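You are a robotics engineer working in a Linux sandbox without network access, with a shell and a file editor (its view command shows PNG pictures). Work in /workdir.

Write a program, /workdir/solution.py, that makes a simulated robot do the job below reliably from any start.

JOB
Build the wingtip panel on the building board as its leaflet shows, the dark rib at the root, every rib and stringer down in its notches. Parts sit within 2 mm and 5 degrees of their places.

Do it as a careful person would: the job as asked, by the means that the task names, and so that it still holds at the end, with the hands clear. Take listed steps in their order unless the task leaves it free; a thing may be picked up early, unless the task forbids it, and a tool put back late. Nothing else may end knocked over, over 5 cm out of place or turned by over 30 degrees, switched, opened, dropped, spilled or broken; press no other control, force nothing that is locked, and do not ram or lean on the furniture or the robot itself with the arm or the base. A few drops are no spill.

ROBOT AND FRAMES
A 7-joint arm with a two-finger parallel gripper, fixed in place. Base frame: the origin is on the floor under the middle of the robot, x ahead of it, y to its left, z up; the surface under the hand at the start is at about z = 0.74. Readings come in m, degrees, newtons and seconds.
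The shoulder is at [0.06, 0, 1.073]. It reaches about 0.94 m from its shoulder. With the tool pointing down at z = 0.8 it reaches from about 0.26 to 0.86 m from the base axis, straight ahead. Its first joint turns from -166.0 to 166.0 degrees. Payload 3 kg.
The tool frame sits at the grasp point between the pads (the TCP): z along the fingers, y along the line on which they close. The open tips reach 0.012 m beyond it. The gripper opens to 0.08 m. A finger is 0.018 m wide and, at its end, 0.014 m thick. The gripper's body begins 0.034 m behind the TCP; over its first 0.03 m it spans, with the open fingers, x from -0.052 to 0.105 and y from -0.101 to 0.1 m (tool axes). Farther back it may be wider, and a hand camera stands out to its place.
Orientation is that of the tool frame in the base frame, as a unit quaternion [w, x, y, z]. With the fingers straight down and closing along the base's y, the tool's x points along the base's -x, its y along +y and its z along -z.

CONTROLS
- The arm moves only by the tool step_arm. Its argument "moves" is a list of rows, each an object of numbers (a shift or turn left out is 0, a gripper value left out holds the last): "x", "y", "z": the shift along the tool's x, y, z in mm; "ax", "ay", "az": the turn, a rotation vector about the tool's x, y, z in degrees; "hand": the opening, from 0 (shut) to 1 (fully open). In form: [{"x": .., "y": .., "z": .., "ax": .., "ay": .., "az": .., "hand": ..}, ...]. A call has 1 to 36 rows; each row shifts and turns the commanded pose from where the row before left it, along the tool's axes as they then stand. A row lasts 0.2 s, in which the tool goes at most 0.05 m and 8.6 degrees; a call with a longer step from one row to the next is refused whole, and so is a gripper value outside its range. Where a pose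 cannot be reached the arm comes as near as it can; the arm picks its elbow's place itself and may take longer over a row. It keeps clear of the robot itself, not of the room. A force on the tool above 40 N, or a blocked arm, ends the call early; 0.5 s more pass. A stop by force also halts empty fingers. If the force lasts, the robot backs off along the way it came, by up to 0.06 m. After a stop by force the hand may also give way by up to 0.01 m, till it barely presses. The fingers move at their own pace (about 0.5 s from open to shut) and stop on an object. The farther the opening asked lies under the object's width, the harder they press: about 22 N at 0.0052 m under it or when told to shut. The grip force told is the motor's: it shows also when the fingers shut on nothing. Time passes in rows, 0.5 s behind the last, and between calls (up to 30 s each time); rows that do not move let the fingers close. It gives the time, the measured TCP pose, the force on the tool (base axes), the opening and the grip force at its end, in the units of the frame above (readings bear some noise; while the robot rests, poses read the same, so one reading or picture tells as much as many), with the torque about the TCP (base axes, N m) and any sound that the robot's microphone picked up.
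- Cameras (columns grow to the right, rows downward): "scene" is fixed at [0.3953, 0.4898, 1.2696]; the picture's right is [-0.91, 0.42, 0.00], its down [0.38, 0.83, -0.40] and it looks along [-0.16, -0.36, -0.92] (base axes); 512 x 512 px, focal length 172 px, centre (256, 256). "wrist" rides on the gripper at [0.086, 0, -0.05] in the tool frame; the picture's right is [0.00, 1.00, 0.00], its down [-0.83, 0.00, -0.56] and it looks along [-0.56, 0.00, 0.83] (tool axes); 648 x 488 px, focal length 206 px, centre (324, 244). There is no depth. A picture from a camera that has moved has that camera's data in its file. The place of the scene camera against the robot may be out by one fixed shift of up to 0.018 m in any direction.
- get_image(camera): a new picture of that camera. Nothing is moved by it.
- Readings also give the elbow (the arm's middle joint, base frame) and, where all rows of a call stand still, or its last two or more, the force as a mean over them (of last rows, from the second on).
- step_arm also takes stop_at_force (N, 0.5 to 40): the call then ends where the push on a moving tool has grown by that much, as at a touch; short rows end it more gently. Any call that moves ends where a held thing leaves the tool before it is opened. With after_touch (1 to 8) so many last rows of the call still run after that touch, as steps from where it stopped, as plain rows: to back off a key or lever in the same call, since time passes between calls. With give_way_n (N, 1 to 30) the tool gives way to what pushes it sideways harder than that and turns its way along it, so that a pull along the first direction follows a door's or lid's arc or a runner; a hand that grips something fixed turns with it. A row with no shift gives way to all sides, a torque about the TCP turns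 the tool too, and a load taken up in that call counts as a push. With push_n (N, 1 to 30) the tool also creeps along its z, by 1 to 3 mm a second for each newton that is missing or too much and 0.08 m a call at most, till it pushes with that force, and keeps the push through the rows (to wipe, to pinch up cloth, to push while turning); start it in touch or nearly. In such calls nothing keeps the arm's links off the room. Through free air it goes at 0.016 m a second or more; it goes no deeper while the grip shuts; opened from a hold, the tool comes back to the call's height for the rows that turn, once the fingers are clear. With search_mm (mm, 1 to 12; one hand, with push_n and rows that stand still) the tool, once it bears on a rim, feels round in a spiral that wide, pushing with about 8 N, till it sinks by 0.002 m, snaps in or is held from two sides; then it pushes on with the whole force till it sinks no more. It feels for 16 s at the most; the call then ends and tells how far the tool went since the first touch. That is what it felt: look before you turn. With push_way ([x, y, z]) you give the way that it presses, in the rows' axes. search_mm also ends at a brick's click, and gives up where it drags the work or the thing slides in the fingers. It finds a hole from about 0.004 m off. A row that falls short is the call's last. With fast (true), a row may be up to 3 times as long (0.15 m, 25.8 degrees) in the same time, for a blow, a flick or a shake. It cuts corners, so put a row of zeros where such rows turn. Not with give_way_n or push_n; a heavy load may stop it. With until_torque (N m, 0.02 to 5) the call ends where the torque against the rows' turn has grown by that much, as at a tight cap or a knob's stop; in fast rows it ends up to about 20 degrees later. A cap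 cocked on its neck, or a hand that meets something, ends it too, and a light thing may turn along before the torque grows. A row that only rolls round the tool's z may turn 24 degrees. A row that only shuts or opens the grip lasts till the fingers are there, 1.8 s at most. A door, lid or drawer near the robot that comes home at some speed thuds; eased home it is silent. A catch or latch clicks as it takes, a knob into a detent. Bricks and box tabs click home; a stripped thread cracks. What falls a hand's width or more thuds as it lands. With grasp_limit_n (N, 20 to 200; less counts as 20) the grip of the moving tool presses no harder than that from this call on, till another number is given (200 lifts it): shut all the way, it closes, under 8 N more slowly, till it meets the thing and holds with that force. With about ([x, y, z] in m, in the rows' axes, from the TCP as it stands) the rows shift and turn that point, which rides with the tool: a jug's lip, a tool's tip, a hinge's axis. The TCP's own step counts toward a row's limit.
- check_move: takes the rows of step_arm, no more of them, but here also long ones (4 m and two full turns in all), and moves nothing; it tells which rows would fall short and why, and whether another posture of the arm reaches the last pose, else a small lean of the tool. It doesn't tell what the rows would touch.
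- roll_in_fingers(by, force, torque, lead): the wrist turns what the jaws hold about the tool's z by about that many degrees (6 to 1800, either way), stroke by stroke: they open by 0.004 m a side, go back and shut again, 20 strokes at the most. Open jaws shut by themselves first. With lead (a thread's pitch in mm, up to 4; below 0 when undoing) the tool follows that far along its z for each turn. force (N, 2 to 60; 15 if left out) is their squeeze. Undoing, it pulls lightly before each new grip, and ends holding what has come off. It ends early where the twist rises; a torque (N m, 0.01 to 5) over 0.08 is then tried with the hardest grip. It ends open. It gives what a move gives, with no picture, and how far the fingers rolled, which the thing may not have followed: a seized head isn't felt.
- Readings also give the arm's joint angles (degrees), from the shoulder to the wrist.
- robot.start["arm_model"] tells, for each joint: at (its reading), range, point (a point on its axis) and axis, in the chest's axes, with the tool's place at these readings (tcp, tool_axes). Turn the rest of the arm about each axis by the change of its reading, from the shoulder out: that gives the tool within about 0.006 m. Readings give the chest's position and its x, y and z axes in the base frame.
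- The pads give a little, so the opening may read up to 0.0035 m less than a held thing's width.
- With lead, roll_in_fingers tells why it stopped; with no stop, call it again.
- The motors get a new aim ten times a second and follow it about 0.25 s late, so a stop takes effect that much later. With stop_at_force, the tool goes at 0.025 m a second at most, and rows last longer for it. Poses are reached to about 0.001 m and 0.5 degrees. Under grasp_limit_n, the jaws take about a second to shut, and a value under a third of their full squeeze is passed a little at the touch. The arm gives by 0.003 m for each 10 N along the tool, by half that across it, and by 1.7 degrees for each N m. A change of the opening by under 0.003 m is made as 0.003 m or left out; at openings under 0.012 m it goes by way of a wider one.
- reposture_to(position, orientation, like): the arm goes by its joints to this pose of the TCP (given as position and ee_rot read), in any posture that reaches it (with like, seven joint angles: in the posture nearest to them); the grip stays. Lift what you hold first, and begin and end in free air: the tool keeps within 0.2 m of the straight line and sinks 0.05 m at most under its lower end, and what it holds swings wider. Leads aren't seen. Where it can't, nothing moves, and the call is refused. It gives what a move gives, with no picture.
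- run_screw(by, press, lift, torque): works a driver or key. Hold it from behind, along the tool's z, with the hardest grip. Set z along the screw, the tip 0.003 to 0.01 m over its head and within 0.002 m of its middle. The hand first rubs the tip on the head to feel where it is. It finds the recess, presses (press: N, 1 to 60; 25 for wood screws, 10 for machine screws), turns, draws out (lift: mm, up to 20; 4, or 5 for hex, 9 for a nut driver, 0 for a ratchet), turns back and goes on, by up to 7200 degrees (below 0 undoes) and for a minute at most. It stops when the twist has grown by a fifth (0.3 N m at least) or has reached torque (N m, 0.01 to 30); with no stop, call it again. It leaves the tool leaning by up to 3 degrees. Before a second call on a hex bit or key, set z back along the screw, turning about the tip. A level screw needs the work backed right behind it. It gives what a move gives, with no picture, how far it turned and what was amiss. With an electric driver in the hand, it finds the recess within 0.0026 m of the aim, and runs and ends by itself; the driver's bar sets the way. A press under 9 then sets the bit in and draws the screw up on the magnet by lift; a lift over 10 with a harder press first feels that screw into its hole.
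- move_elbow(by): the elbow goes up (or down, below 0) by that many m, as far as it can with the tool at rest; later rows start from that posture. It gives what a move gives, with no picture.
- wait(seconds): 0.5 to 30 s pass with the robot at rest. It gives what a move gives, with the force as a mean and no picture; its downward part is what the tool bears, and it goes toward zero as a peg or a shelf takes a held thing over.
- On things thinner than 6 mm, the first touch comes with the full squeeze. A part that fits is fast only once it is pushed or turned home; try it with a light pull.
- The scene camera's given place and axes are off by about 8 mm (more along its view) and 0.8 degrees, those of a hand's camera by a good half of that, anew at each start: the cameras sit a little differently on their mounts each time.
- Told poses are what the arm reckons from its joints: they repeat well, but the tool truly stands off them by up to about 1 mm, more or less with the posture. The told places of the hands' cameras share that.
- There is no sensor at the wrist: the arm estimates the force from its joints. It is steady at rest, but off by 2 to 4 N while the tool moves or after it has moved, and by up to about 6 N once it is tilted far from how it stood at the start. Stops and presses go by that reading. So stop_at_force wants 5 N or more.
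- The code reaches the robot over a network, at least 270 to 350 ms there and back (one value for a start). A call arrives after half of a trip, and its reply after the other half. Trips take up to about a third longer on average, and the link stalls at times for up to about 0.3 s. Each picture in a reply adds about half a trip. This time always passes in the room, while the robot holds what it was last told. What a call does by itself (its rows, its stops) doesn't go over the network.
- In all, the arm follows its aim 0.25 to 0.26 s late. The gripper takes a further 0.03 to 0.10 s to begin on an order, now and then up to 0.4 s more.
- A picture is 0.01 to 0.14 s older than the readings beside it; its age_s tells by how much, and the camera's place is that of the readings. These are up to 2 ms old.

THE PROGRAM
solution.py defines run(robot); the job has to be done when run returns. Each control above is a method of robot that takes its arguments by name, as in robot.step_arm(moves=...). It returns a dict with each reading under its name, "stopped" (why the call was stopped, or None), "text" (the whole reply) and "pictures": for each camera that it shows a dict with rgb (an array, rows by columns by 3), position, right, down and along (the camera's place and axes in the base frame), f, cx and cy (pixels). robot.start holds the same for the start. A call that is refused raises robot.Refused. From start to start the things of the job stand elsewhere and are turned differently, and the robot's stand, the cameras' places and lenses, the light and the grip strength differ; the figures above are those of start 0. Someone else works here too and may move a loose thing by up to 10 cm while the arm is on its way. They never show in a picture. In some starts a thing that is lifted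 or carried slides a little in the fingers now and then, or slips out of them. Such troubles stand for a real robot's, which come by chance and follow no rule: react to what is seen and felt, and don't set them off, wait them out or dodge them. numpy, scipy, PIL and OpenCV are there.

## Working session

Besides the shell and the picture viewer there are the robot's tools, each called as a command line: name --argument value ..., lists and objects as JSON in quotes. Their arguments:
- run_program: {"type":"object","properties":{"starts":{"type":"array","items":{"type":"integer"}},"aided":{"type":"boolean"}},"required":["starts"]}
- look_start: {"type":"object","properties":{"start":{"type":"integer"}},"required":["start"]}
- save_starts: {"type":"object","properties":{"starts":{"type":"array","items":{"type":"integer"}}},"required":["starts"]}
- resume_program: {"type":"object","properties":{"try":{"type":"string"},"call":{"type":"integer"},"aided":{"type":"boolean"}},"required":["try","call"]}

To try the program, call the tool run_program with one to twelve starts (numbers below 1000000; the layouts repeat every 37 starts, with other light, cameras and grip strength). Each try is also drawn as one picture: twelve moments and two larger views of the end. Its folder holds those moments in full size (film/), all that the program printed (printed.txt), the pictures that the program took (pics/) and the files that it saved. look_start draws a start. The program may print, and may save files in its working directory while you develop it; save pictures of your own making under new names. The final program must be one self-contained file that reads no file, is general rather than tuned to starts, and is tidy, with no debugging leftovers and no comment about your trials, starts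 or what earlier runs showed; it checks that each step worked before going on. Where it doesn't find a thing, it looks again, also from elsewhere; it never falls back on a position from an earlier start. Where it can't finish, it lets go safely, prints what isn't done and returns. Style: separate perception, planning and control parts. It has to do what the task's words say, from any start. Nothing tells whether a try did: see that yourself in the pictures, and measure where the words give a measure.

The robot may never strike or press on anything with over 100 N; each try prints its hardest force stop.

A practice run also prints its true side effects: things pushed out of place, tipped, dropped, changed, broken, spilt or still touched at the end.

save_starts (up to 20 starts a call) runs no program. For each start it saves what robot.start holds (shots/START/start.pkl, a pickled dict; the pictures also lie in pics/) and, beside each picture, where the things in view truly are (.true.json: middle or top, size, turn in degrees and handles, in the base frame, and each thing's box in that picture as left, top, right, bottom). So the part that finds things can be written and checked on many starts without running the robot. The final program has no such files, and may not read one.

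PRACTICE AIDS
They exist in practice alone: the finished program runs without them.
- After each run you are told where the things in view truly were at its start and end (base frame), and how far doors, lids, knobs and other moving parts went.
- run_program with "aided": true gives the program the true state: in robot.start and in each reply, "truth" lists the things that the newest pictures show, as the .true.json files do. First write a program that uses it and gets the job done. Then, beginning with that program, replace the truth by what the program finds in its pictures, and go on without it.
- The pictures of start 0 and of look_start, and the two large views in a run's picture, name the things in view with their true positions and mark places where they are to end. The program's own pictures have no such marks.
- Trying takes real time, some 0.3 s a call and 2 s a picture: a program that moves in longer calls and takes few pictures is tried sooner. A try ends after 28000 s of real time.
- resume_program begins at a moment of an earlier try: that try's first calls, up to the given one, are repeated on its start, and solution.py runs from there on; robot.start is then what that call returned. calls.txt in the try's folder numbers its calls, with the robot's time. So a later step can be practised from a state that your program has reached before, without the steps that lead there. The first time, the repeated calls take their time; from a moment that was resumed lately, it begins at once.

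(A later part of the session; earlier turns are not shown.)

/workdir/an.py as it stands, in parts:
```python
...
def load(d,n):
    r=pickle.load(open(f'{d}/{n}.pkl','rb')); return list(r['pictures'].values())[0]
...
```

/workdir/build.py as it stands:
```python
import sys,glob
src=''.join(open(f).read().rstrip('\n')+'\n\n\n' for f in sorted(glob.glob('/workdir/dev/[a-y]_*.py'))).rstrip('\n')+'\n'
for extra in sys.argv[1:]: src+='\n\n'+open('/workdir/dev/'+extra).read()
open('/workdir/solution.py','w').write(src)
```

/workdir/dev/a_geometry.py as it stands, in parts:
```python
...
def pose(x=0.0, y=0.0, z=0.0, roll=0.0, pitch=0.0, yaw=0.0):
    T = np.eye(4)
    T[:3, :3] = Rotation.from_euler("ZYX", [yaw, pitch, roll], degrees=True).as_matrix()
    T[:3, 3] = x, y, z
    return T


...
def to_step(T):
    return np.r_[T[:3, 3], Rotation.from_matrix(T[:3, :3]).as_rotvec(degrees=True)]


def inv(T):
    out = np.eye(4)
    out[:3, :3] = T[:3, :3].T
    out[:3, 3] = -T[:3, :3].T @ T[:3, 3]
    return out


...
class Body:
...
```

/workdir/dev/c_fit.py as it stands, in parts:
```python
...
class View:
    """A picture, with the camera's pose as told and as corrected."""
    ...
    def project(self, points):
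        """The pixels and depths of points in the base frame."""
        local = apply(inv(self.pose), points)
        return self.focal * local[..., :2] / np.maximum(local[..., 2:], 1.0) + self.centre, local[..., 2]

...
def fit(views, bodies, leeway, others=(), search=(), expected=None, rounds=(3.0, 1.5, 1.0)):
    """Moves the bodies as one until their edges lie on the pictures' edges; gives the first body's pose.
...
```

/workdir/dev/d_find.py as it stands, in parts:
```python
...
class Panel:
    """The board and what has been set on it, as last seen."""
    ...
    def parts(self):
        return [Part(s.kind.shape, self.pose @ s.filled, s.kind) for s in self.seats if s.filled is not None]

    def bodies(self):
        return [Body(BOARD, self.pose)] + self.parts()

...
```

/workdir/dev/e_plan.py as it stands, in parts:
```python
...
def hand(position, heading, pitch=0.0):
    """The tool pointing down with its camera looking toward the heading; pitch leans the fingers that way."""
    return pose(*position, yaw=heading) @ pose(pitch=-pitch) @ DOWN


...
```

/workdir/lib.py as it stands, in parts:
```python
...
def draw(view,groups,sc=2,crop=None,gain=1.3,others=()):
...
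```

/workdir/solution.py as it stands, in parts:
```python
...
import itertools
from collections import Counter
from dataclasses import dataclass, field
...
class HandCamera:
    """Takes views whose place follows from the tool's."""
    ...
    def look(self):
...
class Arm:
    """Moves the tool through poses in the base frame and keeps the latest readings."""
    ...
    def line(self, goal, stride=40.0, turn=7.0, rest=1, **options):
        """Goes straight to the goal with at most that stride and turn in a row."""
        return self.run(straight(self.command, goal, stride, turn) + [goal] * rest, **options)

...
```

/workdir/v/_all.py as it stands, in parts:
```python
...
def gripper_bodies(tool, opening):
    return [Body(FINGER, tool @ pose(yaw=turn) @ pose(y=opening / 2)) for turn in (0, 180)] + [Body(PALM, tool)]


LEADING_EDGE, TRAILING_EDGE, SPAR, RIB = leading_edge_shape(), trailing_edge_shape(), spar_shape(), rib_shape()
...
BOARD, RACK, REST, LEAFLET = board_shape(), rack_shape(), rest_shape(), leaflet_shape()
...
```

```bash
cd /workdir && cat >> lib.py <<'E'
def runviews(run):
    out={}; f=open(f'/workdir/runs/{run}/views.pkl','rb')
    while True:
        try: n,tool,P,told,op,clock=pickle.load(f)
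        except EOFError: return out
        out[n]=(tool,P,told,op,clock)
def RV(run,n):
    tool,P,told,op,clock=runviews(run)[n]
    fs=sorted(glob.glob(f'/workdir/runs/{run}/pics/*_wrist.png')); ns=sorted(runviews(run)); name=fs[1:][ns.index(n)]
    j=json.load(open(name[:-3]+'json')); 
    v=View(dict(rgb=cv2.imread(name)[...,::-1],f=j.get('f'),cx=j.get('cx'),cy=j.get('cy'),right=j['right'],down=j['down'],along=j['along'],position=j['position']))
    v.tool,v.pose,v.told,v.gripper=tool,P,told,gripper_bodies(tool,op); v.name=name; return v
E
ls runs/014_start3/pics | tail -4; cat runs/014_start3/pics/$(ls runs/014_start3/pics | tail -2 | head -1); python3 -c "
from lib import *
print(sorted(runviews('014_start3')))"
```

```text
163_wrist.json
163_wrist.png
166_wrist.json
166_wrist.png
{"position": [0.3891, 0.6424, 0.8662], "right": [0.7238, -0.6901, -0.0048], "down": [-0.5676, -0.5993, 0.5644], "along": [-0.3923, -0.4058, -0.8254], "f": 206.0, "cx": 324.0, "cy": 244.0, "age_s": 0.046}[2, 4, 6, 8, 10, 12, 14, 16, 18, 22, 25, 27, 29, 31, 33, 35, 37, 39, 43, 45, 47, 51, 54, 56, 58, 60, 62, 64, 66, 68, 70, 72, 74, 76, 78, 80, 84, 86, 88, 92, 95, 97, 99, 101, 103, 105, 107, 109, 113, 115, 117, 119, 121, 123, 125, 127, 129, 131, 135, 138]
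```

```bash
cd /workdir && cat > t11.py <<'E'
from lib import *
run='014_start3'
B=pose(433.54,484.54,756,yaw=-43.93); P=Panel(B)
for s in P.seats[:3]: s.filled=s.place
v=RV(run,138); rib=Body(RIB,v.tool@inv(hand((-3,0,23.5),180)))
f=fit([v],[rib],(1,1,1,1,1,1)); rib=Body(RIB,f.pose)
b=fit([v],[Body(BOARD,B)],(3,3,.7,.15,.15,1),P.parts()+[rib]); print(b.support,to_step(inv(B)@b.pose)); P.pose=b.pose
a=draw(v,P.bodies()+[rib],2)[:840]
v=RV(run,14); c=pose(766,-15,748,yaw=-45.3); u=v.project(c[:3,3])[0]; print(u)
b=draw(v,[Body(RIB,c)],1)[:420]; v=RV(run,119); c=draw(v,[],1)[:420]
cv2.imwrite('v/a.png',np.vstack([a,np.hstack([b,c])]))
E
python3 t11.py
```

```text
0.7181951994420271 [ 0.4   0.   -0.02  0.04 -0.01  0.01]
[ 90.48 203.47]
```

View /workdir/v/a.png

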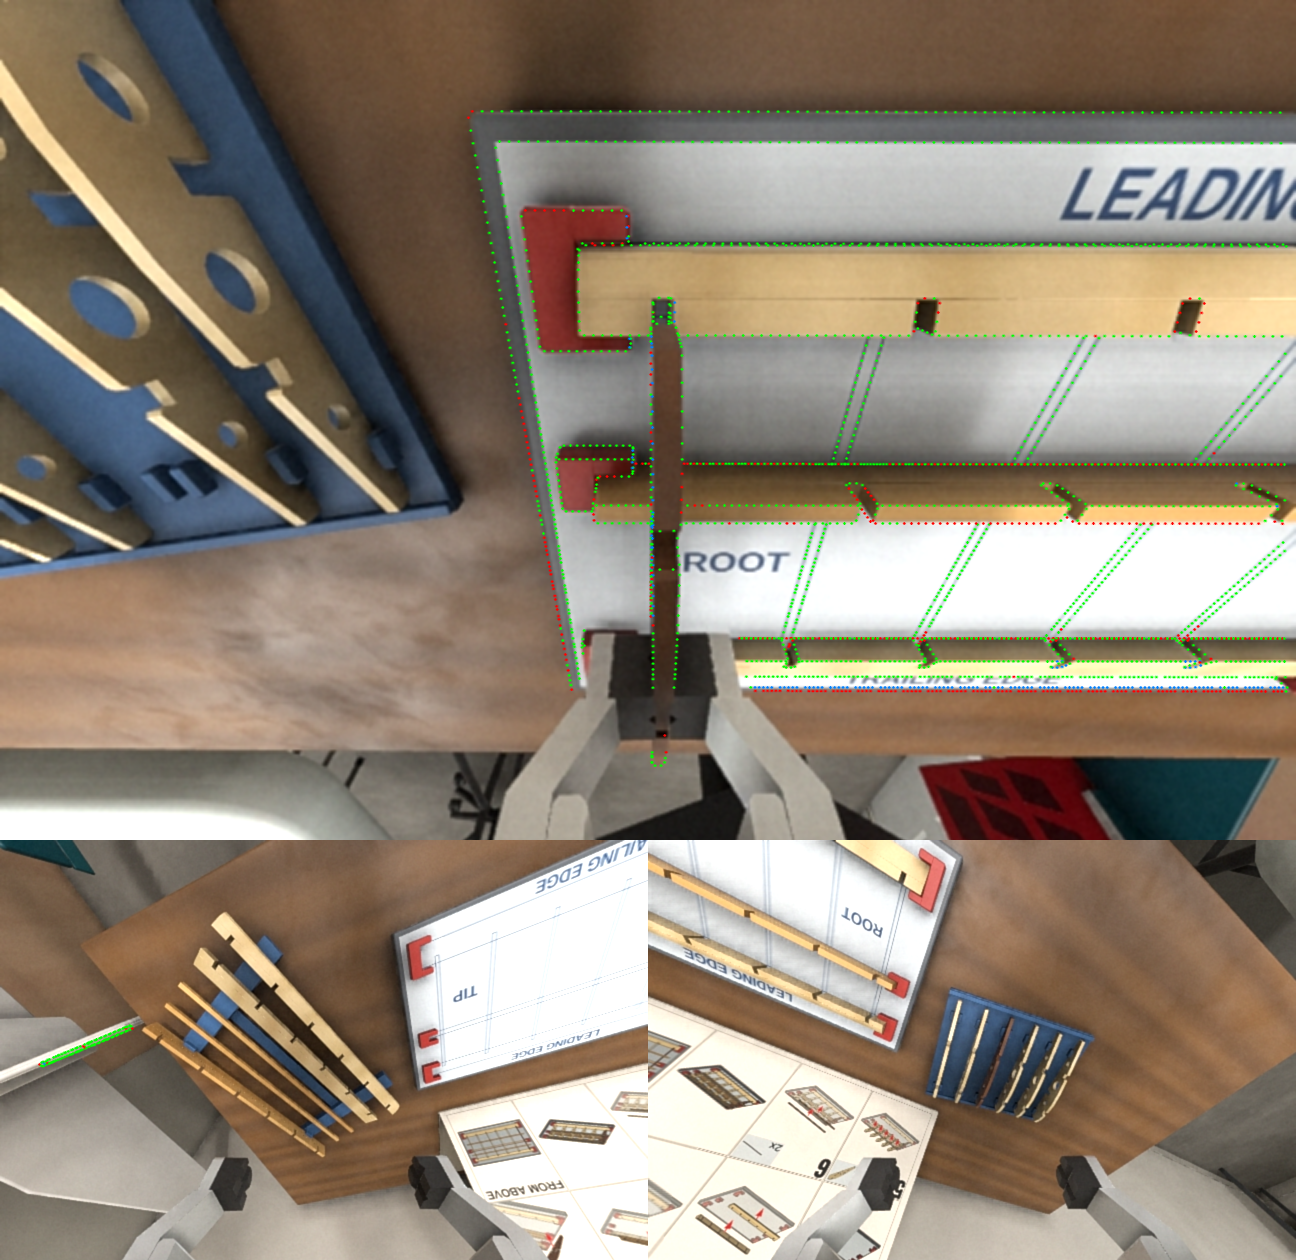

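```bash
cd /workdir && cat mot.py | head -30; for r in runs/007* runs/008*; do echo $r; sed -n '/^def run/,$p' $r/solution.py | head -40; done | cut -c1-220
```

```text
import pickle,numpy as np,sys,glob
sys.path.insert(0,'dev'); from base import *
np.set_printoptions(suppress=True,linewidth=200,precision=2)
log=pickle.load(open(sorted(glob.glob('runs/*/log.pkl'))[-1],'rb'))
C0=log[0][2][0]; R0=down(51)@Rot.from_rotvec(np.radians([-0.21,-0.1,-0.18])).as_matrix()
pc=np.array([0.38,0.40,0.86]); Rc=down(51); pp=log[0][1]; Rp=R0
for rows,p,c,t in log[1:]:
    for r in rows:
        pc=pc+Rc@np.array([r.get(k,0) for k in 'xyz'])/1000; Rc=Rc@Rot.from_rotvec(np.radians([r.get(k,0) for k in('ax','ay','az')])).as_matrix()
    s=f"{np.array(list(rows[0].values()))} dp tool {Rc.T@(p-pp)*1000} base {(p-pp)*1000} |{np.linalg.norm(p-pp)*1000:.2f}| err {Rc.T@(p-pc)*1000}"
    if c is not None:
        R=c[0]@C0.T@R0; d=np.degrees(Rot.from_matrix(Rp.T@R).as_rotvec()); s+=f" dR {d} |{np.linalg.norm(d):.2f}| err {np.degrees(Rot.from_matrix(Rc.T@R).as_rotvec())}"; Rp=R
    pp=p; print(s)
runs/007_start1
def run(robot):
    A=Arm(robot)
    A.go(np.array([0.38,0.40,0.82]),down(51))
    A.last=robot.wait(seconds=1)
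    p0,R0=A.pose(); C0=campose(robot)
    def rep(tag,r):
        p=np.array(r['position']); C=campose(robot)
        rv=R0.T@Rot.from_matrix(C@C0.T).as_rotvec()
        print(tag,(R0.T@(p-p0)*1000).round(1),np.degrees(rv).round(2),r['contact_force'],r['clock'])
    rep('wait',robot.wait(seconds=1))
    rep('zero',robot.step_arm(moves=[{}]))
    rep('zero',robot.step_arm(moves=[{}]))
    for k,s in (('az',0.1),('x',0.2),('y',0.2),('z',0.2),('ax',0.1)):
        for sg in (1,)*6+(-1,)*6:
            rep(f'{k}{sg*s:+}',robot.step_arm(moves=[{k:sg*s}]))
    for i in range(5):
        rep('z+5',robot.step_arm(moves=[{'z':5}]))
    for i in range(5):
        rep('z-5',robot.step_arm(moves=[{'z':-5}]))
runs/008_start1
def run(robot):
    A=Arm(robot)
    A.go(np.array([0.38,0.40,0.86]),down(51))
    A.last=robot.wait(seconds=1)
    log=[]
    def rep(rows,pic=True):
        r=robot.step_arm(moves=rows) if rows else robot.wait(seconds=0.5)
        log.append((rows,np.array(r['position']),campose(robot) if pic else None,r['clock']))
    rep([])
    rng=np.random.default_rng(0)
    for i in range(20):
        a=float(rng.uniform(0.5,3)*(-1)**i); rep([{'az':a}])
    for i in range(30):
        a=float(rng.uniform(1,6)*(-1)**i); rep([{'xyz'[i//10]:a}],i%5==0)
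    for i in range(30):
        d=rng.normal(size=3)*3; rep([dict(zip('xyz',map(float,d)))],False)
    for i in range(20):
        d=rng.normal(size=3)*1; rep([dict(zip(('ax','ay','az'),map(float,d)))])
    pickle.dump(log,open('log.pkl','wb'))
```

```bash
cd /workdir && cat > dev/e4.py <<'E'
np.set_printoptions(suppress=True,linewidth=200,precision=2)
def log(*a): pass
def keep(*a): pass
def run(robot):
    L=open('log.txt','w',buffering=1)
    arm=Arm(robot); cam=HandCamera(arm); G=hand((400,440,850),-44)
    arm.line(G,rest=2)
    def series(tag,make,n=10,**k):
        E=[]
        for i in range(n):
            arm.run(make(i),**k); v=cam.look(); E.append(to_step(inv(G)@v.tool))
        E=np.array(E); print(tag,'mean',E.mean(0),'std',E.std(0),file=L); print('   x',E[:,0],'\n   y',E[:,1],'\n   yaw',E[:,5],file=L)
    series('same aside x2',lambda i:[G@pose(2,0,0),G,G])
    series('same aside diag+yaw',lambda i:[G@pose(1.5,1.5,0,yaw=0.8),G,G])
    series('same aside slow',lambda i:[G@pose(1.5*a,1.5*a,0,yaw=0.8*a) for a in (1,.7,.4,.2,.1,0,0)])
    series('same aside big',lambda i:[G@pose(6*a,6*a,0,yaw=3*a) for a in (1,.5,0,0)])
    series('up down',lambda i:[G@pose(0,0,-3),G,G])
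    series('decay',lambda i:[G@pose(a,a,a,yaw=a/2) for a in (2,-1.5,1.1,-.8,.6,-.45,.3,-.2,.1,0)])
    series('decay2',lambda i:[G@pose(a,a,a,yaw=a/2) for b in (2,-1.3,.9,-.6,.4,-.2,0) for a in (b,b)])
    series('yaw only',lambda i:[G@pose(yaw=1),G,G])
    series('one row',lambda i:[G@pose(.1*(-1)**i,0,0)])
E
python3 build.py e4.py && sed -i 's/^from collections import Counter/from collections import Counter/' solution.py && python3 -m py_compile solution.py
```

```text
(no output)
```

run_program --starts '[3]' --aided true

```text
start 3: the program ran to its end; ended at 226 s after 181 calls; force stops 0; side effects: none; picture: runs/015_start3/film.png
truly, at the start (base frame, m): building board middle [0.433, 0.484, 0.752], turned -44.0 degrees; leading edge strip middle [0.612, 0.272, 0.763], turned 67.0 degrees; trailing edge strip middle [0.654, 0.254, 0.759], turned 67.0 degrees; slotted spar middle [0.753, 0.213, 0.765], turned 67.0 degrees; dark root rib middle [0.256, 0.743, 0.763], turned -35.0 degrees; wing rib middle [0.2, 0.781, 0.763], turned -35.0 degrees; wing rib middle [0.172, 0.801, 0.763], turned -35.0 degrees; wing rib middle [0.228, 0.762, 0.763], turned -35.0 degrees; wing rib middle [0.284, 0.724, 0.763], turned -35.0 degrees; wing rib middle [0.312, 0.704, 0.763], turned -35.0 degrees; square stringer middle [0.691, 0.239, 0.757], turned 67.0 degrees; square stringer middle [0.721, 0.226, 0.757], turned 67.0 degrees; rib holder middle [0.242, 0.753, 0.747], turned -35.0 degrees
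truly, at the end (base frame, m): building board middle [0.433, 0.484, 0.752], turned -44.0 degrees; leading edge strip middle [0.612, 0.272, 0.763], turned 67.0 degrees; trailing edge strip middle [0.654, 0.254, 0.759], turned 67.0 degrees; slotted spar middle [0.753, 0.213, 0.765], turned 67.0 degrees; dark root rib middle [0.256, 0.743, 0.763], turned -35.0 degrees; wing rib middle [0.2, 0.781, 0.763], turned -35.0 degrees; wing rib middle [0.172, 0.801, 0.763], turned -35.0 degrees; wing rib middle [0.228, 0.762, 0.763], turned -35.0 degrees; wing rib middle [0.284, 0.724, 0.763], turned -35.0 degrees; wing rib middle [0.312, 0.704, 0.763], turned -35.0 degrees; square stringer middle [0.691, 0.239, 0.757], turned 67.0 degrees; square stringer middle [0.721, 0.226, 0.757], turned 67.0 degrees; leaflet middle [0.583, 0.725, 0.873], turned -46.0 degrees; strip rest middle [0.681, 0.243, 0.751], turned 67.0 degrees; rib holder middle [0.242, 0.753, 0.747], turned -35.0 degrees
```

```bash
cd /workdir && cat runs/015_start3/log.txt
```

```text
same aside x2 mean [ 0.45 -0.13 -0.17  0.05 -0.24 -0.03] std [0.32 0.1  0.05 0.   0.   0.  ]
   x [0.07 0.28 0.   0.21 0.78 0.78 0.78 0.78 0.71 0.14] 
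   y [ 0.07  0.   -0.14 -0.07 -0.2  -0.2  -0.2  -0.2  -0.27 -0.14] 
   yaw [-0.03 -0.03 -0.03 -0.03 -0.03 -0.03 -0.03 -0.03 -0.03 -0.03]
same aside diag+yaw mean [ 0.61 -0.16  0.14 -0.25 -0.01  0.04] std [0.2  0.1  0.09 0.12 0.08 0.06]
   x [0.5  0.5  0.5  0.5  0.57 0.36 0.5  0.92 0.99 0.78] 
   y [-0.2  -0.2  -0.2  -0.06  0.01 -0.21 -0.06 -0.2  -0.12 -0.34] 
   yaw [-0.04 -0.04  0.    0.04  0.08  0.11  0.14  0.01  0.04  0.07]
same aside slow mean [-0.65  0.89  0.5  -0.18 -0.01  0.11] std [0.83 0.67 0.14 0.05 0.02 0.03]
   x [ 0.78 -0.15 -0.22 -0.36  0.13 -1.08 -0.52 -1.51 -1.58 -2.01] 
   y [-0.34  0.28  0.35  0.63  0.57  1.04  1.48  1.6   1.53  1.8 ] 
   yaw [0.09 0.1  0.11 0.09 0.08 0.09 0.12 0.13 0.15 0.17]
same aside big mean [-1.93  2.02  0.1   0.08 -0.09  0.18] std [0.2  0.4  0.32 0.05 0.03 0.09]
   x [-1.58 -2.01 -1.73 -2.08 -1.81 -2.07 -2.02 -1.67 -2.17 -2.16] 
   y [1.53 1.8  1.95 1.73 2.44 1.31 2.37 2.45 2.51 2.08] 
   yaw [0.04 0.2  0.14 0.27 0.02 0.29 0.21 0.23 0.16 0.27]
up down mean [-2.21  1.98 -0.14  0.08 -0.15  0.28] std [0.06 0.09 0.15 0.   0.   0.  ]
   x [-2.23 -2.23 -2.16 -2.23 -2.16 -2.16 -2.16 -2.15 -2.3  -2.3 ] 
   y [2.15 2.01 2.08 2.01 1.94 1.94 1.94 1.8  1.94 1.94] 
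   yaw [0.28 0.28 0.28 0.28 0.28 0.28 0.28 0.28 0.28 0.28]
decay mean [-2.66  2.5   0.03 -0.05 -0.04  0.04] std [0.34 0.29 0.09 0.09 0.02 0.05]
   x [-2.66 -2.52 -2.15 -2.16 -2.52 -2.59 -3.09 -2.66 -3.09 -3.16] 
   y [2.43 2.43 1.8  2.37 2.71 2.36 2.56 2.71 2.85 2.77] 
   yaw [ 0.07  0.07  0.07  0.08  0.05  0.    0.05 -0.05 -0.03  0.1 ]
decay2 mean [-3.11  2.87  0.03  0.16 -0.08 -0.17] std [0.24 0.31 0.29 0.03 0.01 0.08]
   x [-3.17 -2.81 -3.17 -2.74 -3.44 -3.3  -3.3  -3.31 -3.01 -2.81] 
   y [3.2  2.85 3.48 2.92 2.49 2.91 2.77 3.05 2.35 2.71] 
   yaw [-0.26 -0.25 -0.22 -0.17 -0.12 -0.2  -0.14 -0.08 -0.   -0.23]
yaw only mean [-3.19  2.77  0.01  0.09 -0.06  0.07] std [0.17 0.31 0.26 0.01 0.   0.07]
   x [-3.02 -3.09 -3.23 -3.3  -3.37 -3.22 -3.3  -3.44 -2.89 -3.03] 
   y [2.78 2.7  2.7  2.77 2.7  2.42 2.49 2.49 3.34 3.34] 
   yaw [ 0.07  0.13  0.01  0.08 -0.06  0.19  0.06  0.13  0.01  0.08]
one row mean [-3.03  3.34  0.27  0.11 -0.05  0.08] std [0.   0.   0.05 0.   0.   0.  ]
   x [-3.03 -3.03 -3.03 -3.03 -3.03 -3.03 -3.03 -3.03 -3.03 -3.03] 
   y [3.34 3.34 3.34 3.34 3.34 3.34 3.34 3.34 3.34 3.34] 
   yaw [0.08 0.08 0.08 0.08 0.08 0.08 0.08 0.08 0.08 0.08]
```

```bash
cd /workdir && cat build.py && wc -l dev/*.py && cat dev/a_geometry.py dev/b_models.py
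```

```text
import sys,glob
src=''.join(open(f).read().rstrip('\n')+'\n\n\n' for f in sorted(glob.glob('/workdir/dev/[a-y]_*.py'))).rstrip('\n')+'\n'
for extra in sys.argv[1:]: src+='\n\n'+open('/workdir/dev/'+extra).read()
open('/workdir/solution.py','w').write(src)
  198 dev/a_geometry.py
  141 dev/b_models.py
   40 dev/base.py
  241 dev/c_fit.py
  218 dev/d_find.py
   25 dev/dbg.py
   22 dev/e1.py
   39 dev/e2.py
   32 dev/e3.py
   21 dev/e4.py
  172 dev/e_plan.py
   56 dev/f_control.py
  238 dev/g_job.py
   59 dev/x.py
 1502 total
"""Builds the wingtip panel on its building board.

Lengths are in mm and angles in degrees, except at the robot's interface.  A pose is a
4 x 4 matrix.  A part's frame has its origin in the middle of its foot, x along its length
and z up.  The board's frame lies in the plan, x from root to tip, y toward the leading edge.
"""
import itertools
from collections import Counter
from dataclasses import dataclass, field
from functools import cached_property

import cv2
import numpy as np
from scipy.optimize import least_squares
from scipy.spatial import cKDTree
from scipy.spatial.transform import Rotation

# ======================================================================================
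# Geometry
# ======================================================================================


def pose(x=0.0, y=0.0, z=0.0, roll=0.0, pitch=0.0, yaw=0.0):
    T = np.eye(4)
    T[:3, :3] = Rotation.from_euler("ZYX", [yaw, pitch, roll], degrees=True).as_matrix()
    T[:3, 3] = x, y, z
    return T


def from_step(step):
    """The pose for a shift and a rotation vector."""
    T = np.eye(4)
    T[:3, :3] = Rotation.from_rotvec(np.asarray(step[3:], float), degrees=True).as_matrix()
    T[:3, 3] = step[:3]
    return T


def to_step(T):
    return np.r_[T[:3, 3], Rotation.from_matrix(T[:3, :3]).as_rotvec(degrees=True)]


def inv(T):
    out = np.eye(4)
    out[:3, :3] = T[:3, :3].T
    out[:3, 3] = -T[:3, :3].T @ T[:3, 3]
    return out


def apply(T, points):
    return np.asarray(points, float) @ T[:3, :3].T + T[:3, 3]


def frame(axes, origin):
    """The pose whose axes are nearest to the given three."""
    u, _, vt = np.linalg.svd(np.column_stack(axes))
    T = np.eye(4)
    T[:3, :3], T[:3, 3] = u @ vt, origin
    return T


def shifted(T, x=0.0, y=0.0, z=0.0):
    """T moved along the base's axes."""
    return pose(x, y, z) @ T


def unit(v):
    return v / np.maximum(np.linalg.norm(v, axis=-1, keepdims=True), 1e-9)


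def wrap(angle):
    return (angle + 180.0) % 360.0 - 180.0


def yaw_of(T):
    return float(np.degrees(np.arctan2(T[1, 0], T[0, 0])))


def rectangle(a0, a1, b0, b1):
    return [(a0, b0), (a1, b0), (a1, b1), (a0, b1)]


class Prism:
    """An outline in one coordinate plane ("xy", "xz" or "yz"), drawn out along the third axis."""

    def __init__(self, plane, outline, low, high, holes=()):
        self.plane = ["xyz".index(c) for c in plane]
        self.axis = 3 - sum(self.plane)
        self.low, self.high = low, high
        self.loops = [self._wound(outline, 1)] + [self._wound(h, -1) for h in holes]
        self.starts = np.vstack(self.loops)
        self.sides = np.vstack([np.roll(p, -1, 0) - p for p in self.loops])
        self.corners = np.vstack([self._lift(self.loops[0], h) for h in (low, high)])
        self.box = self.corners.min(0), self.corners.max(0)

    @staticmethod
    def _wound(points, sign):
        p = np.array(points, float)
        q = np.roll(p, -1, 0)
        return p if sign * np.sum(p[:, 0] * q[:, 1] - p[:, 1] * q[:, 0]) > 0 else p[::-1]

    def _lift(self, flat, height):
        out = np.zeros(np.shape(flat)[:-1] + (3,))
        out[..., self.plane], out[..., self.axis] = flat, height
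        return out

    def edges(self):
        """Each edge as its two ends and the normals of the faces that meet in it."""
        for loop in self.loops:
            side = unit(np.roll(loop, -1, 0) - loop)
            normals = self._lift(np.column_stack([side[:, 1], -side[:, 0]]), 0.0)
            for i, corner in enumerate(loop):
                following = loop[(i + 1) % len(loop)]
                yield self._lift(corner, self.low), self._lift(corner, self.high), normals[i - 1], normals[i]
                for height, sign in ((self.low, -1.0), (self.high, 1.0)):
                    cap = self._lift([0, 0], sign)
                    yield self._lift(corner, height), self._lift(following, height), normals[i], cap

    def _encloses(self, flat):
        rel = flat[:, None] - self.starts
        with np.errstate(divide="ignore", invalid="ignore"):
            share = rel[..., 1] / self.sides[:, 1]
            spans = (rel[..., 1] >= 0) != (rel[..., 1] >= self.sides[:, 1])
            return np.sum(spans & (share * self.sides[:, 0] > rel[..., 0]), 1) % 2 == 1

    def contains(self, points):
        height = points[:, self.axis]
        return (height > self.low) & (height < self.high) & self._encloses(points[:, self.plane])

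    def blocks(self, eye, points):
        """Which of the straight ways from the eye to the points pass through it."""
        way = points - eye
        way[np.abs(way) < 1e-9] = 1e-9
        a, b = (self.box[0] - eye) / way, (self.box[1] - eye) / way
        enter, leave = np.minimum(a, b).max(1).clip(0, None), np.maximum(a, b).min(1).clip(None, 1)
        hit = leave > enter
        if hit.any():
            start = (eye + way[hit] * (enter[hit, None] + 1e-6))[:, self.plane]
            run = (way[hit] * (leave - enter)[hit, None])[:, None, self.plane]
            rel = self.starts - start[:, None]
            with np.errstate(divide="ignore", invalid="ignore"):
                det = run[..., 0] * self.sides[:, 1] - run[..., 1] * self.sides[:, 0]
                s = (rel[..., 0] * self.sides[:, 1] - rel[..., 1] * self.sides[:, 0]) / det
                t = (rel[..., 0] * run[..., 1] - rel[..., 1] * run[..., 0]) / det
            hit[hit] = ((s > 0) & (s < 1) & (t >= 0) & (t <= 1)).any(1) | self._encloses(start)
        return hit


def block(x0, x1, y0, y1, z0, z1):
    return Prism("xy", rectangle(x0, x1, y0, y1), z0, z1)


class Shape:
    """A union of prisms, with sample points along its edges and along lines printed on it."""

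    SPACING = 2.0

    def __init__(self, prisms, borders=(), lines=(), wooden=False):
        self.prisms, self.wooden = prisms, wooden
        self.corners = np.vstack([p.corners for p in prisms])
        self.low, self.high = self.corners.min(0), self.corners.max(0)
        up = np.array([0.0, 0.0, 1.0])
        rows = [self._along(*edge, 0) for p in prisms for edge in p.edges()]
        rows += [self._along(a, b, up, up, kind) for kind, marks in ((1, borders), (2, lines)) for a, b in marks]
        rows = np.vstack(rows)
        point, first, second = rows[:, 0:3], rows[:, 6:9], rows[:, 9:12]
        inward_first, inward_second = (unit(a * np.sum(a * b, 1, keepdims=True) - b)
                                       for a, b in ((first, second), (second, first)))
        covered = (self.contains(point + 0.02 * first + 0.2 * inward_first)
                   | self.contains(point + 0.02 * second + 0.2 * inward_second))
        rows, self.inward = rows[~covered], (inward_first[~covered], inward_second[~covered])
        self.points, self.tangents = rows[:, 0:3], rows[:, 3:6]
        self.normals = rows[:, 6:9], rows[:, 9:12]
        self.lengths, self.is_line = rows[:, 12], rows[:, 13] == 2
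        self.is_sharp = (rows[:, 13] > 0) | (np.sum(self.normals[0] * self.normals[1], 1) < 0.5)

    def _along(self, a, b, first, second, kind):
        a, b = np.asarray(a, float), np.asarray(b, float)
        length = np.linalg.norm(b - a)
        count = int(round(length / self.SPACING)) if length > 1.5 else 0
        points = a + np.outer((np.arange(count) + 0.5) / max(count, 1), b - a)
        rest = np.r_[unit(b - a), first, second, length / max(count, 1), kind]
        return np.hstack([points, np.tile(rest, (count, 1))])

    def contains(self, points):
        return np.any([p.contains(points) for p in self.prisms], 0)

    def blocks(self, eye, points):
        return np.any([p.blocks(eye, points) for p in self.prisms], 0)


@dataclass(eq=False)
class Body:
    shape: Shape
    pose: np.ndarray

    def moved(self, T):
        return Body(self.shape, T @ self.pose)

# ======================================================================================
# The kit, the furniture of the job and the gripper
# ======================================================================================

STATIONS = (-140.0, -84.0, -28.0, 28.0, 84.0, 140.0)
HALF_SPAN, HALF_CHORD = 158.0, 71.5
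NOTCH = 4.6
TABLE_Z = 740.0
BOARD_THICKNESS, BRACKET_HEIGHT, REST_HEIGHT, RACK_FLOOR = 16.0, 9.0, 14.0, 8.0
LANES = {"trailing edge": (-75.0, 22.0), "leading edge": (73.0, 16.0), "spar": (19.0, 6.0)}
STRINGER_SEATS = ((-21.0, 16.0), (43.9, 21.9))
RACK_SLOTS = (-85.0, -51.0, -17.0, 17.0, 51.0, 85.0)
LEAFLET_SIZE, LEAFLET_LEAN = (420.0, 193.0, 265.0), 30.0


def notched_strip(whole, notched):
    cuts = [-HALF_SPAN] + [x + side * NOTCH / 2 for x in STATIONS for side in (-1, 1)] + [HALF_SPAN]
    return Shape([whole] + [Prism("yz", notched, a, b) for a, b in zip(cuts[::2], cuts[1::2])], wooden=True)


def leading_edge_shape():
    nose = [(-1, 0), (4.3, 0), (7, 2), (8, 6), (7, 10.5), (3.3, 13.9), (-1, 16.4)]
    return notched_strip(Prism("yz", nose, -HALF_SPAN, HALF_SPAN), [(-8, 0), (-1, 0), (-1, 16.4), (-8, 19)])


def trailing_edge_shape():
    tail = [(-11, 0), (3, 0), (3, 8.5), (-11, 4)]
    return notched_strip(Prism("yz", tail, -HALF_SPAN, HALF_SPAN), [(3, 0), (11, 0), (11, 10.8), (3, 8.5)])


def spar_shape():
    return notched_strip(block(-HALF_SPAN, HALF_SPAN, -3, 3, 0, 11), rectangle(-3, 3, 11, 22))


def rib_shape():
    outline = [(-71.5, 0), (-71.5, 8.4), (-24.4, 21.4), (-24.4, 15.9), (-17.6, 15.9), (-17.6, 23.1), (2, 27.6),
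               (15, 29.2), (28, 29.8), (40.5, 28.2), (40.5, 21.9), (47.3, 21.9), (47.3, 27), (57, 24.6),
               (65, 20.5), (71.5, 16.6), (71.5, 0), (22.3, 0), (22.3, 11.2), (15.7, 11.2), (15.7, 0)]
    turn = np.radians(np.arange(0, 360, 30))
    holes = [np.column_stack([x + r * np.cos(turn), z + r * np.sin(turn)])
             for x, z, r in ((-36.9, 8.8, 4.1), (-1, 12.8, 7.1), (32, 12.8, 5.1))]
    return Shape([Prism("xz", outline, -2.1, 2.1, holes)], wooden=True)


def board_shape():
    prisms, lines = [block(-180, 180, -106, 104, -BOARD_THICKNESS, -1)], []
    for middle, width in LANES.values():
        gap, out = width / 2 + 0.45, width / 2 + 6.3
        bracket = [(147.8, gap), (147.8, out), (169.7, out), (169.7, -out),
                   (147.8, -out), (147.8, -gap), (158.5, -gap), (158.5, gap)]
        prisms += [Prism("xy", [(end * x, middle + y) for x, y in bracket], 0, 8.2) for end in (-1, 1)]
        lines += [((-145, y, 0), (145, y, 0)) for y in (middle - width / 2, middle + width / 2)]
    lines += [((x + side, -71, 0), (x + side, 71, 0)) for x in STATIONS for side in (-2, 2)]
    paper = [(x, y, 0) for x, y in rectangle(-175.15, 175.15, -101.15, 99.15)]
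    return Shape(prisms, borders=list(zip(paper, paper[1:] + paper[:1])), lines=lines)


def rack_shape():
    """The ribs stand along its x."""
    prisms = [block(-80.8, 80.8, -100, 100, 0, 7.2)]
    prisms += [block(x - 2.4, x + 2.4, -100, 100, 7.2, 11.5) for x in (-77.1, 77.1)]
    prisms += [block(x - 5.5, x + 5.5, y + side - 2.1, y + side + 2.1, 7.2, 14)
               for x in (-51.3, 58.9) for y in RACK_SLOTS for side in (-5.2, 5.2)]
    return Shape(prisms)


def rest_shape():
    """The strips lie along its x."""
    prisms = [block(x - 12, x + 12, -95, 95, 0, 13.3) for x in (-112, 112)] + [block(-100, 100, -8.5, 8.5, 0, 3.8)]
    prisms += [block(x - 7.3, x + 7.3, y - 2.7, y + 2.7, 13.3, 21.2) for x in (-112, 112) for y in (-84.8, -71.6)]
    return Shape(prisms)


def leaflet_shape():
    """Its origin is the middle of the sheet's lower edge; the sheet leans back toward y."""
    width, _, height = LEAFLET_SIZE
    back = height * np.tan(np.radians(LEAFLET_LEAN))
    return Shape([Prism("yz", [(0, 0), (1, 0), (back + 1, height), (back, height)], -width / 2, width / 2)])


def gripper_bodies(tool, opening):
    return [Body(FINGER, tool @ pose(yaw=turn) @ pose(y=opening / 2)) for turn in (0, 180)] + [Body(PALM, tool)]


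LEADING_EDGE, TRAILING_EDGE, SPAR, RIB = leading_edge_shape(), trailing_edge_shape(), spar_shape(), rib_shape()
STRINGER = Shape([block(-HALF_SPAN, HALF_SPAN, -3, 3, 0, 6)], wooden=True)
BOARD, RACK, REST, LEAFLET = board_shape(), rack_shape(), rest_shape(), leaflet_shape()
FINGER = Shape([Prism("yz", [(-0.7, 13), (15.5, 13), (15.5, -4), (28, -20), (28, -36), (9, -36), (9, -20),
                             (6, -7), (-0.7, -7)], -10.5, 10.5)])
PALM = Shape([block(-30, 30, -101, 101, -60, -35)])


@dataclass(eq=False)
class Kind:
    """crest: the x, z, length and width of the top as it shows from above.  grip: the TCP's x and z in the part's
    frame.  entry: how far over its seat the part begins to engage."""
    name: str
    shape: Shape
    width: float
    crest: tuple
    grip: tuple
    entry: float
    grip_shifts: tuple = (0, -28, 28, -56, 56)
    rolls: tuple = (0, -3, 3, -6, 6)
    symmetric: bool = False

    @property
    def opening(self):
        return self.width + 13.0


TRAILING = Kind("trailing edge", TRAILING_EDGE, 22.0, (0, 7.5, 316, 22), (0, 12.0), BRACKET_HEIGHT)
LEADING = Kind("leading edge", LEADING_EDGE, 16.0, (0, 14.5, 316, 14), (0, 13.5), BRACKET_HEIGHT)
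SLOTTED_SPAR = Kind("spar", SPAR, 6.0, (0, 22.0, 316, 6), (0, 20.0), BRACKET_HEIGHT, (0, -56, 56), (0,), True)
DARK_RIB = Kind("dark rib", RIB, 4.0, (0, 22.0, 143, 5), (-3, 23.5), 22.0, (0,), (0,))
PLAIN_RIB = Kind("rib", RIB, 4.0, (0, 22.0, 143, 5), (-3, 23.5), 22.0, (0,), (0,))
SQUARE_STRINGER = Kind("stringer", STRINGER, 6.0, (0, 6.0, 316, 6), (0, 13.0), 7.5, (0, -56, 56), (0,), True)


@dataclass(eq=False)
class Part(Body):
    kind: Kind = None
    quality: float = 0.0


@dataclass(eq=False)
class Seat:
    """A part's place in the board's frame; once it is filled, the part's pose there as last seen."""
    kind: Kind
    place: np.ndarray
    filled: np.ndarray = None

    def __str__(self):
        return f"{self.kind.name} at x {self.place[0, 3]:.0f}, y {self.place[1, 3]:.0f} mm"


def building_order():
    """The seats in the leaflet's order."""
    seats = [Seat(kind, pose(y=LANES[kind.name][0])) for kind in (TRAILING, LEADING, SLOTTED_SPAR)]
    seats += [Seat(PLAIN_RIB if x > STATIONS[0] else DARK_RIB, pose(x, yaw=90)) for x in STATIONS]
    return seats + [Seat(SQUARE_STRINGER, pose(y=y, z=z)) for y, z in STRINGER_SEATS]
```

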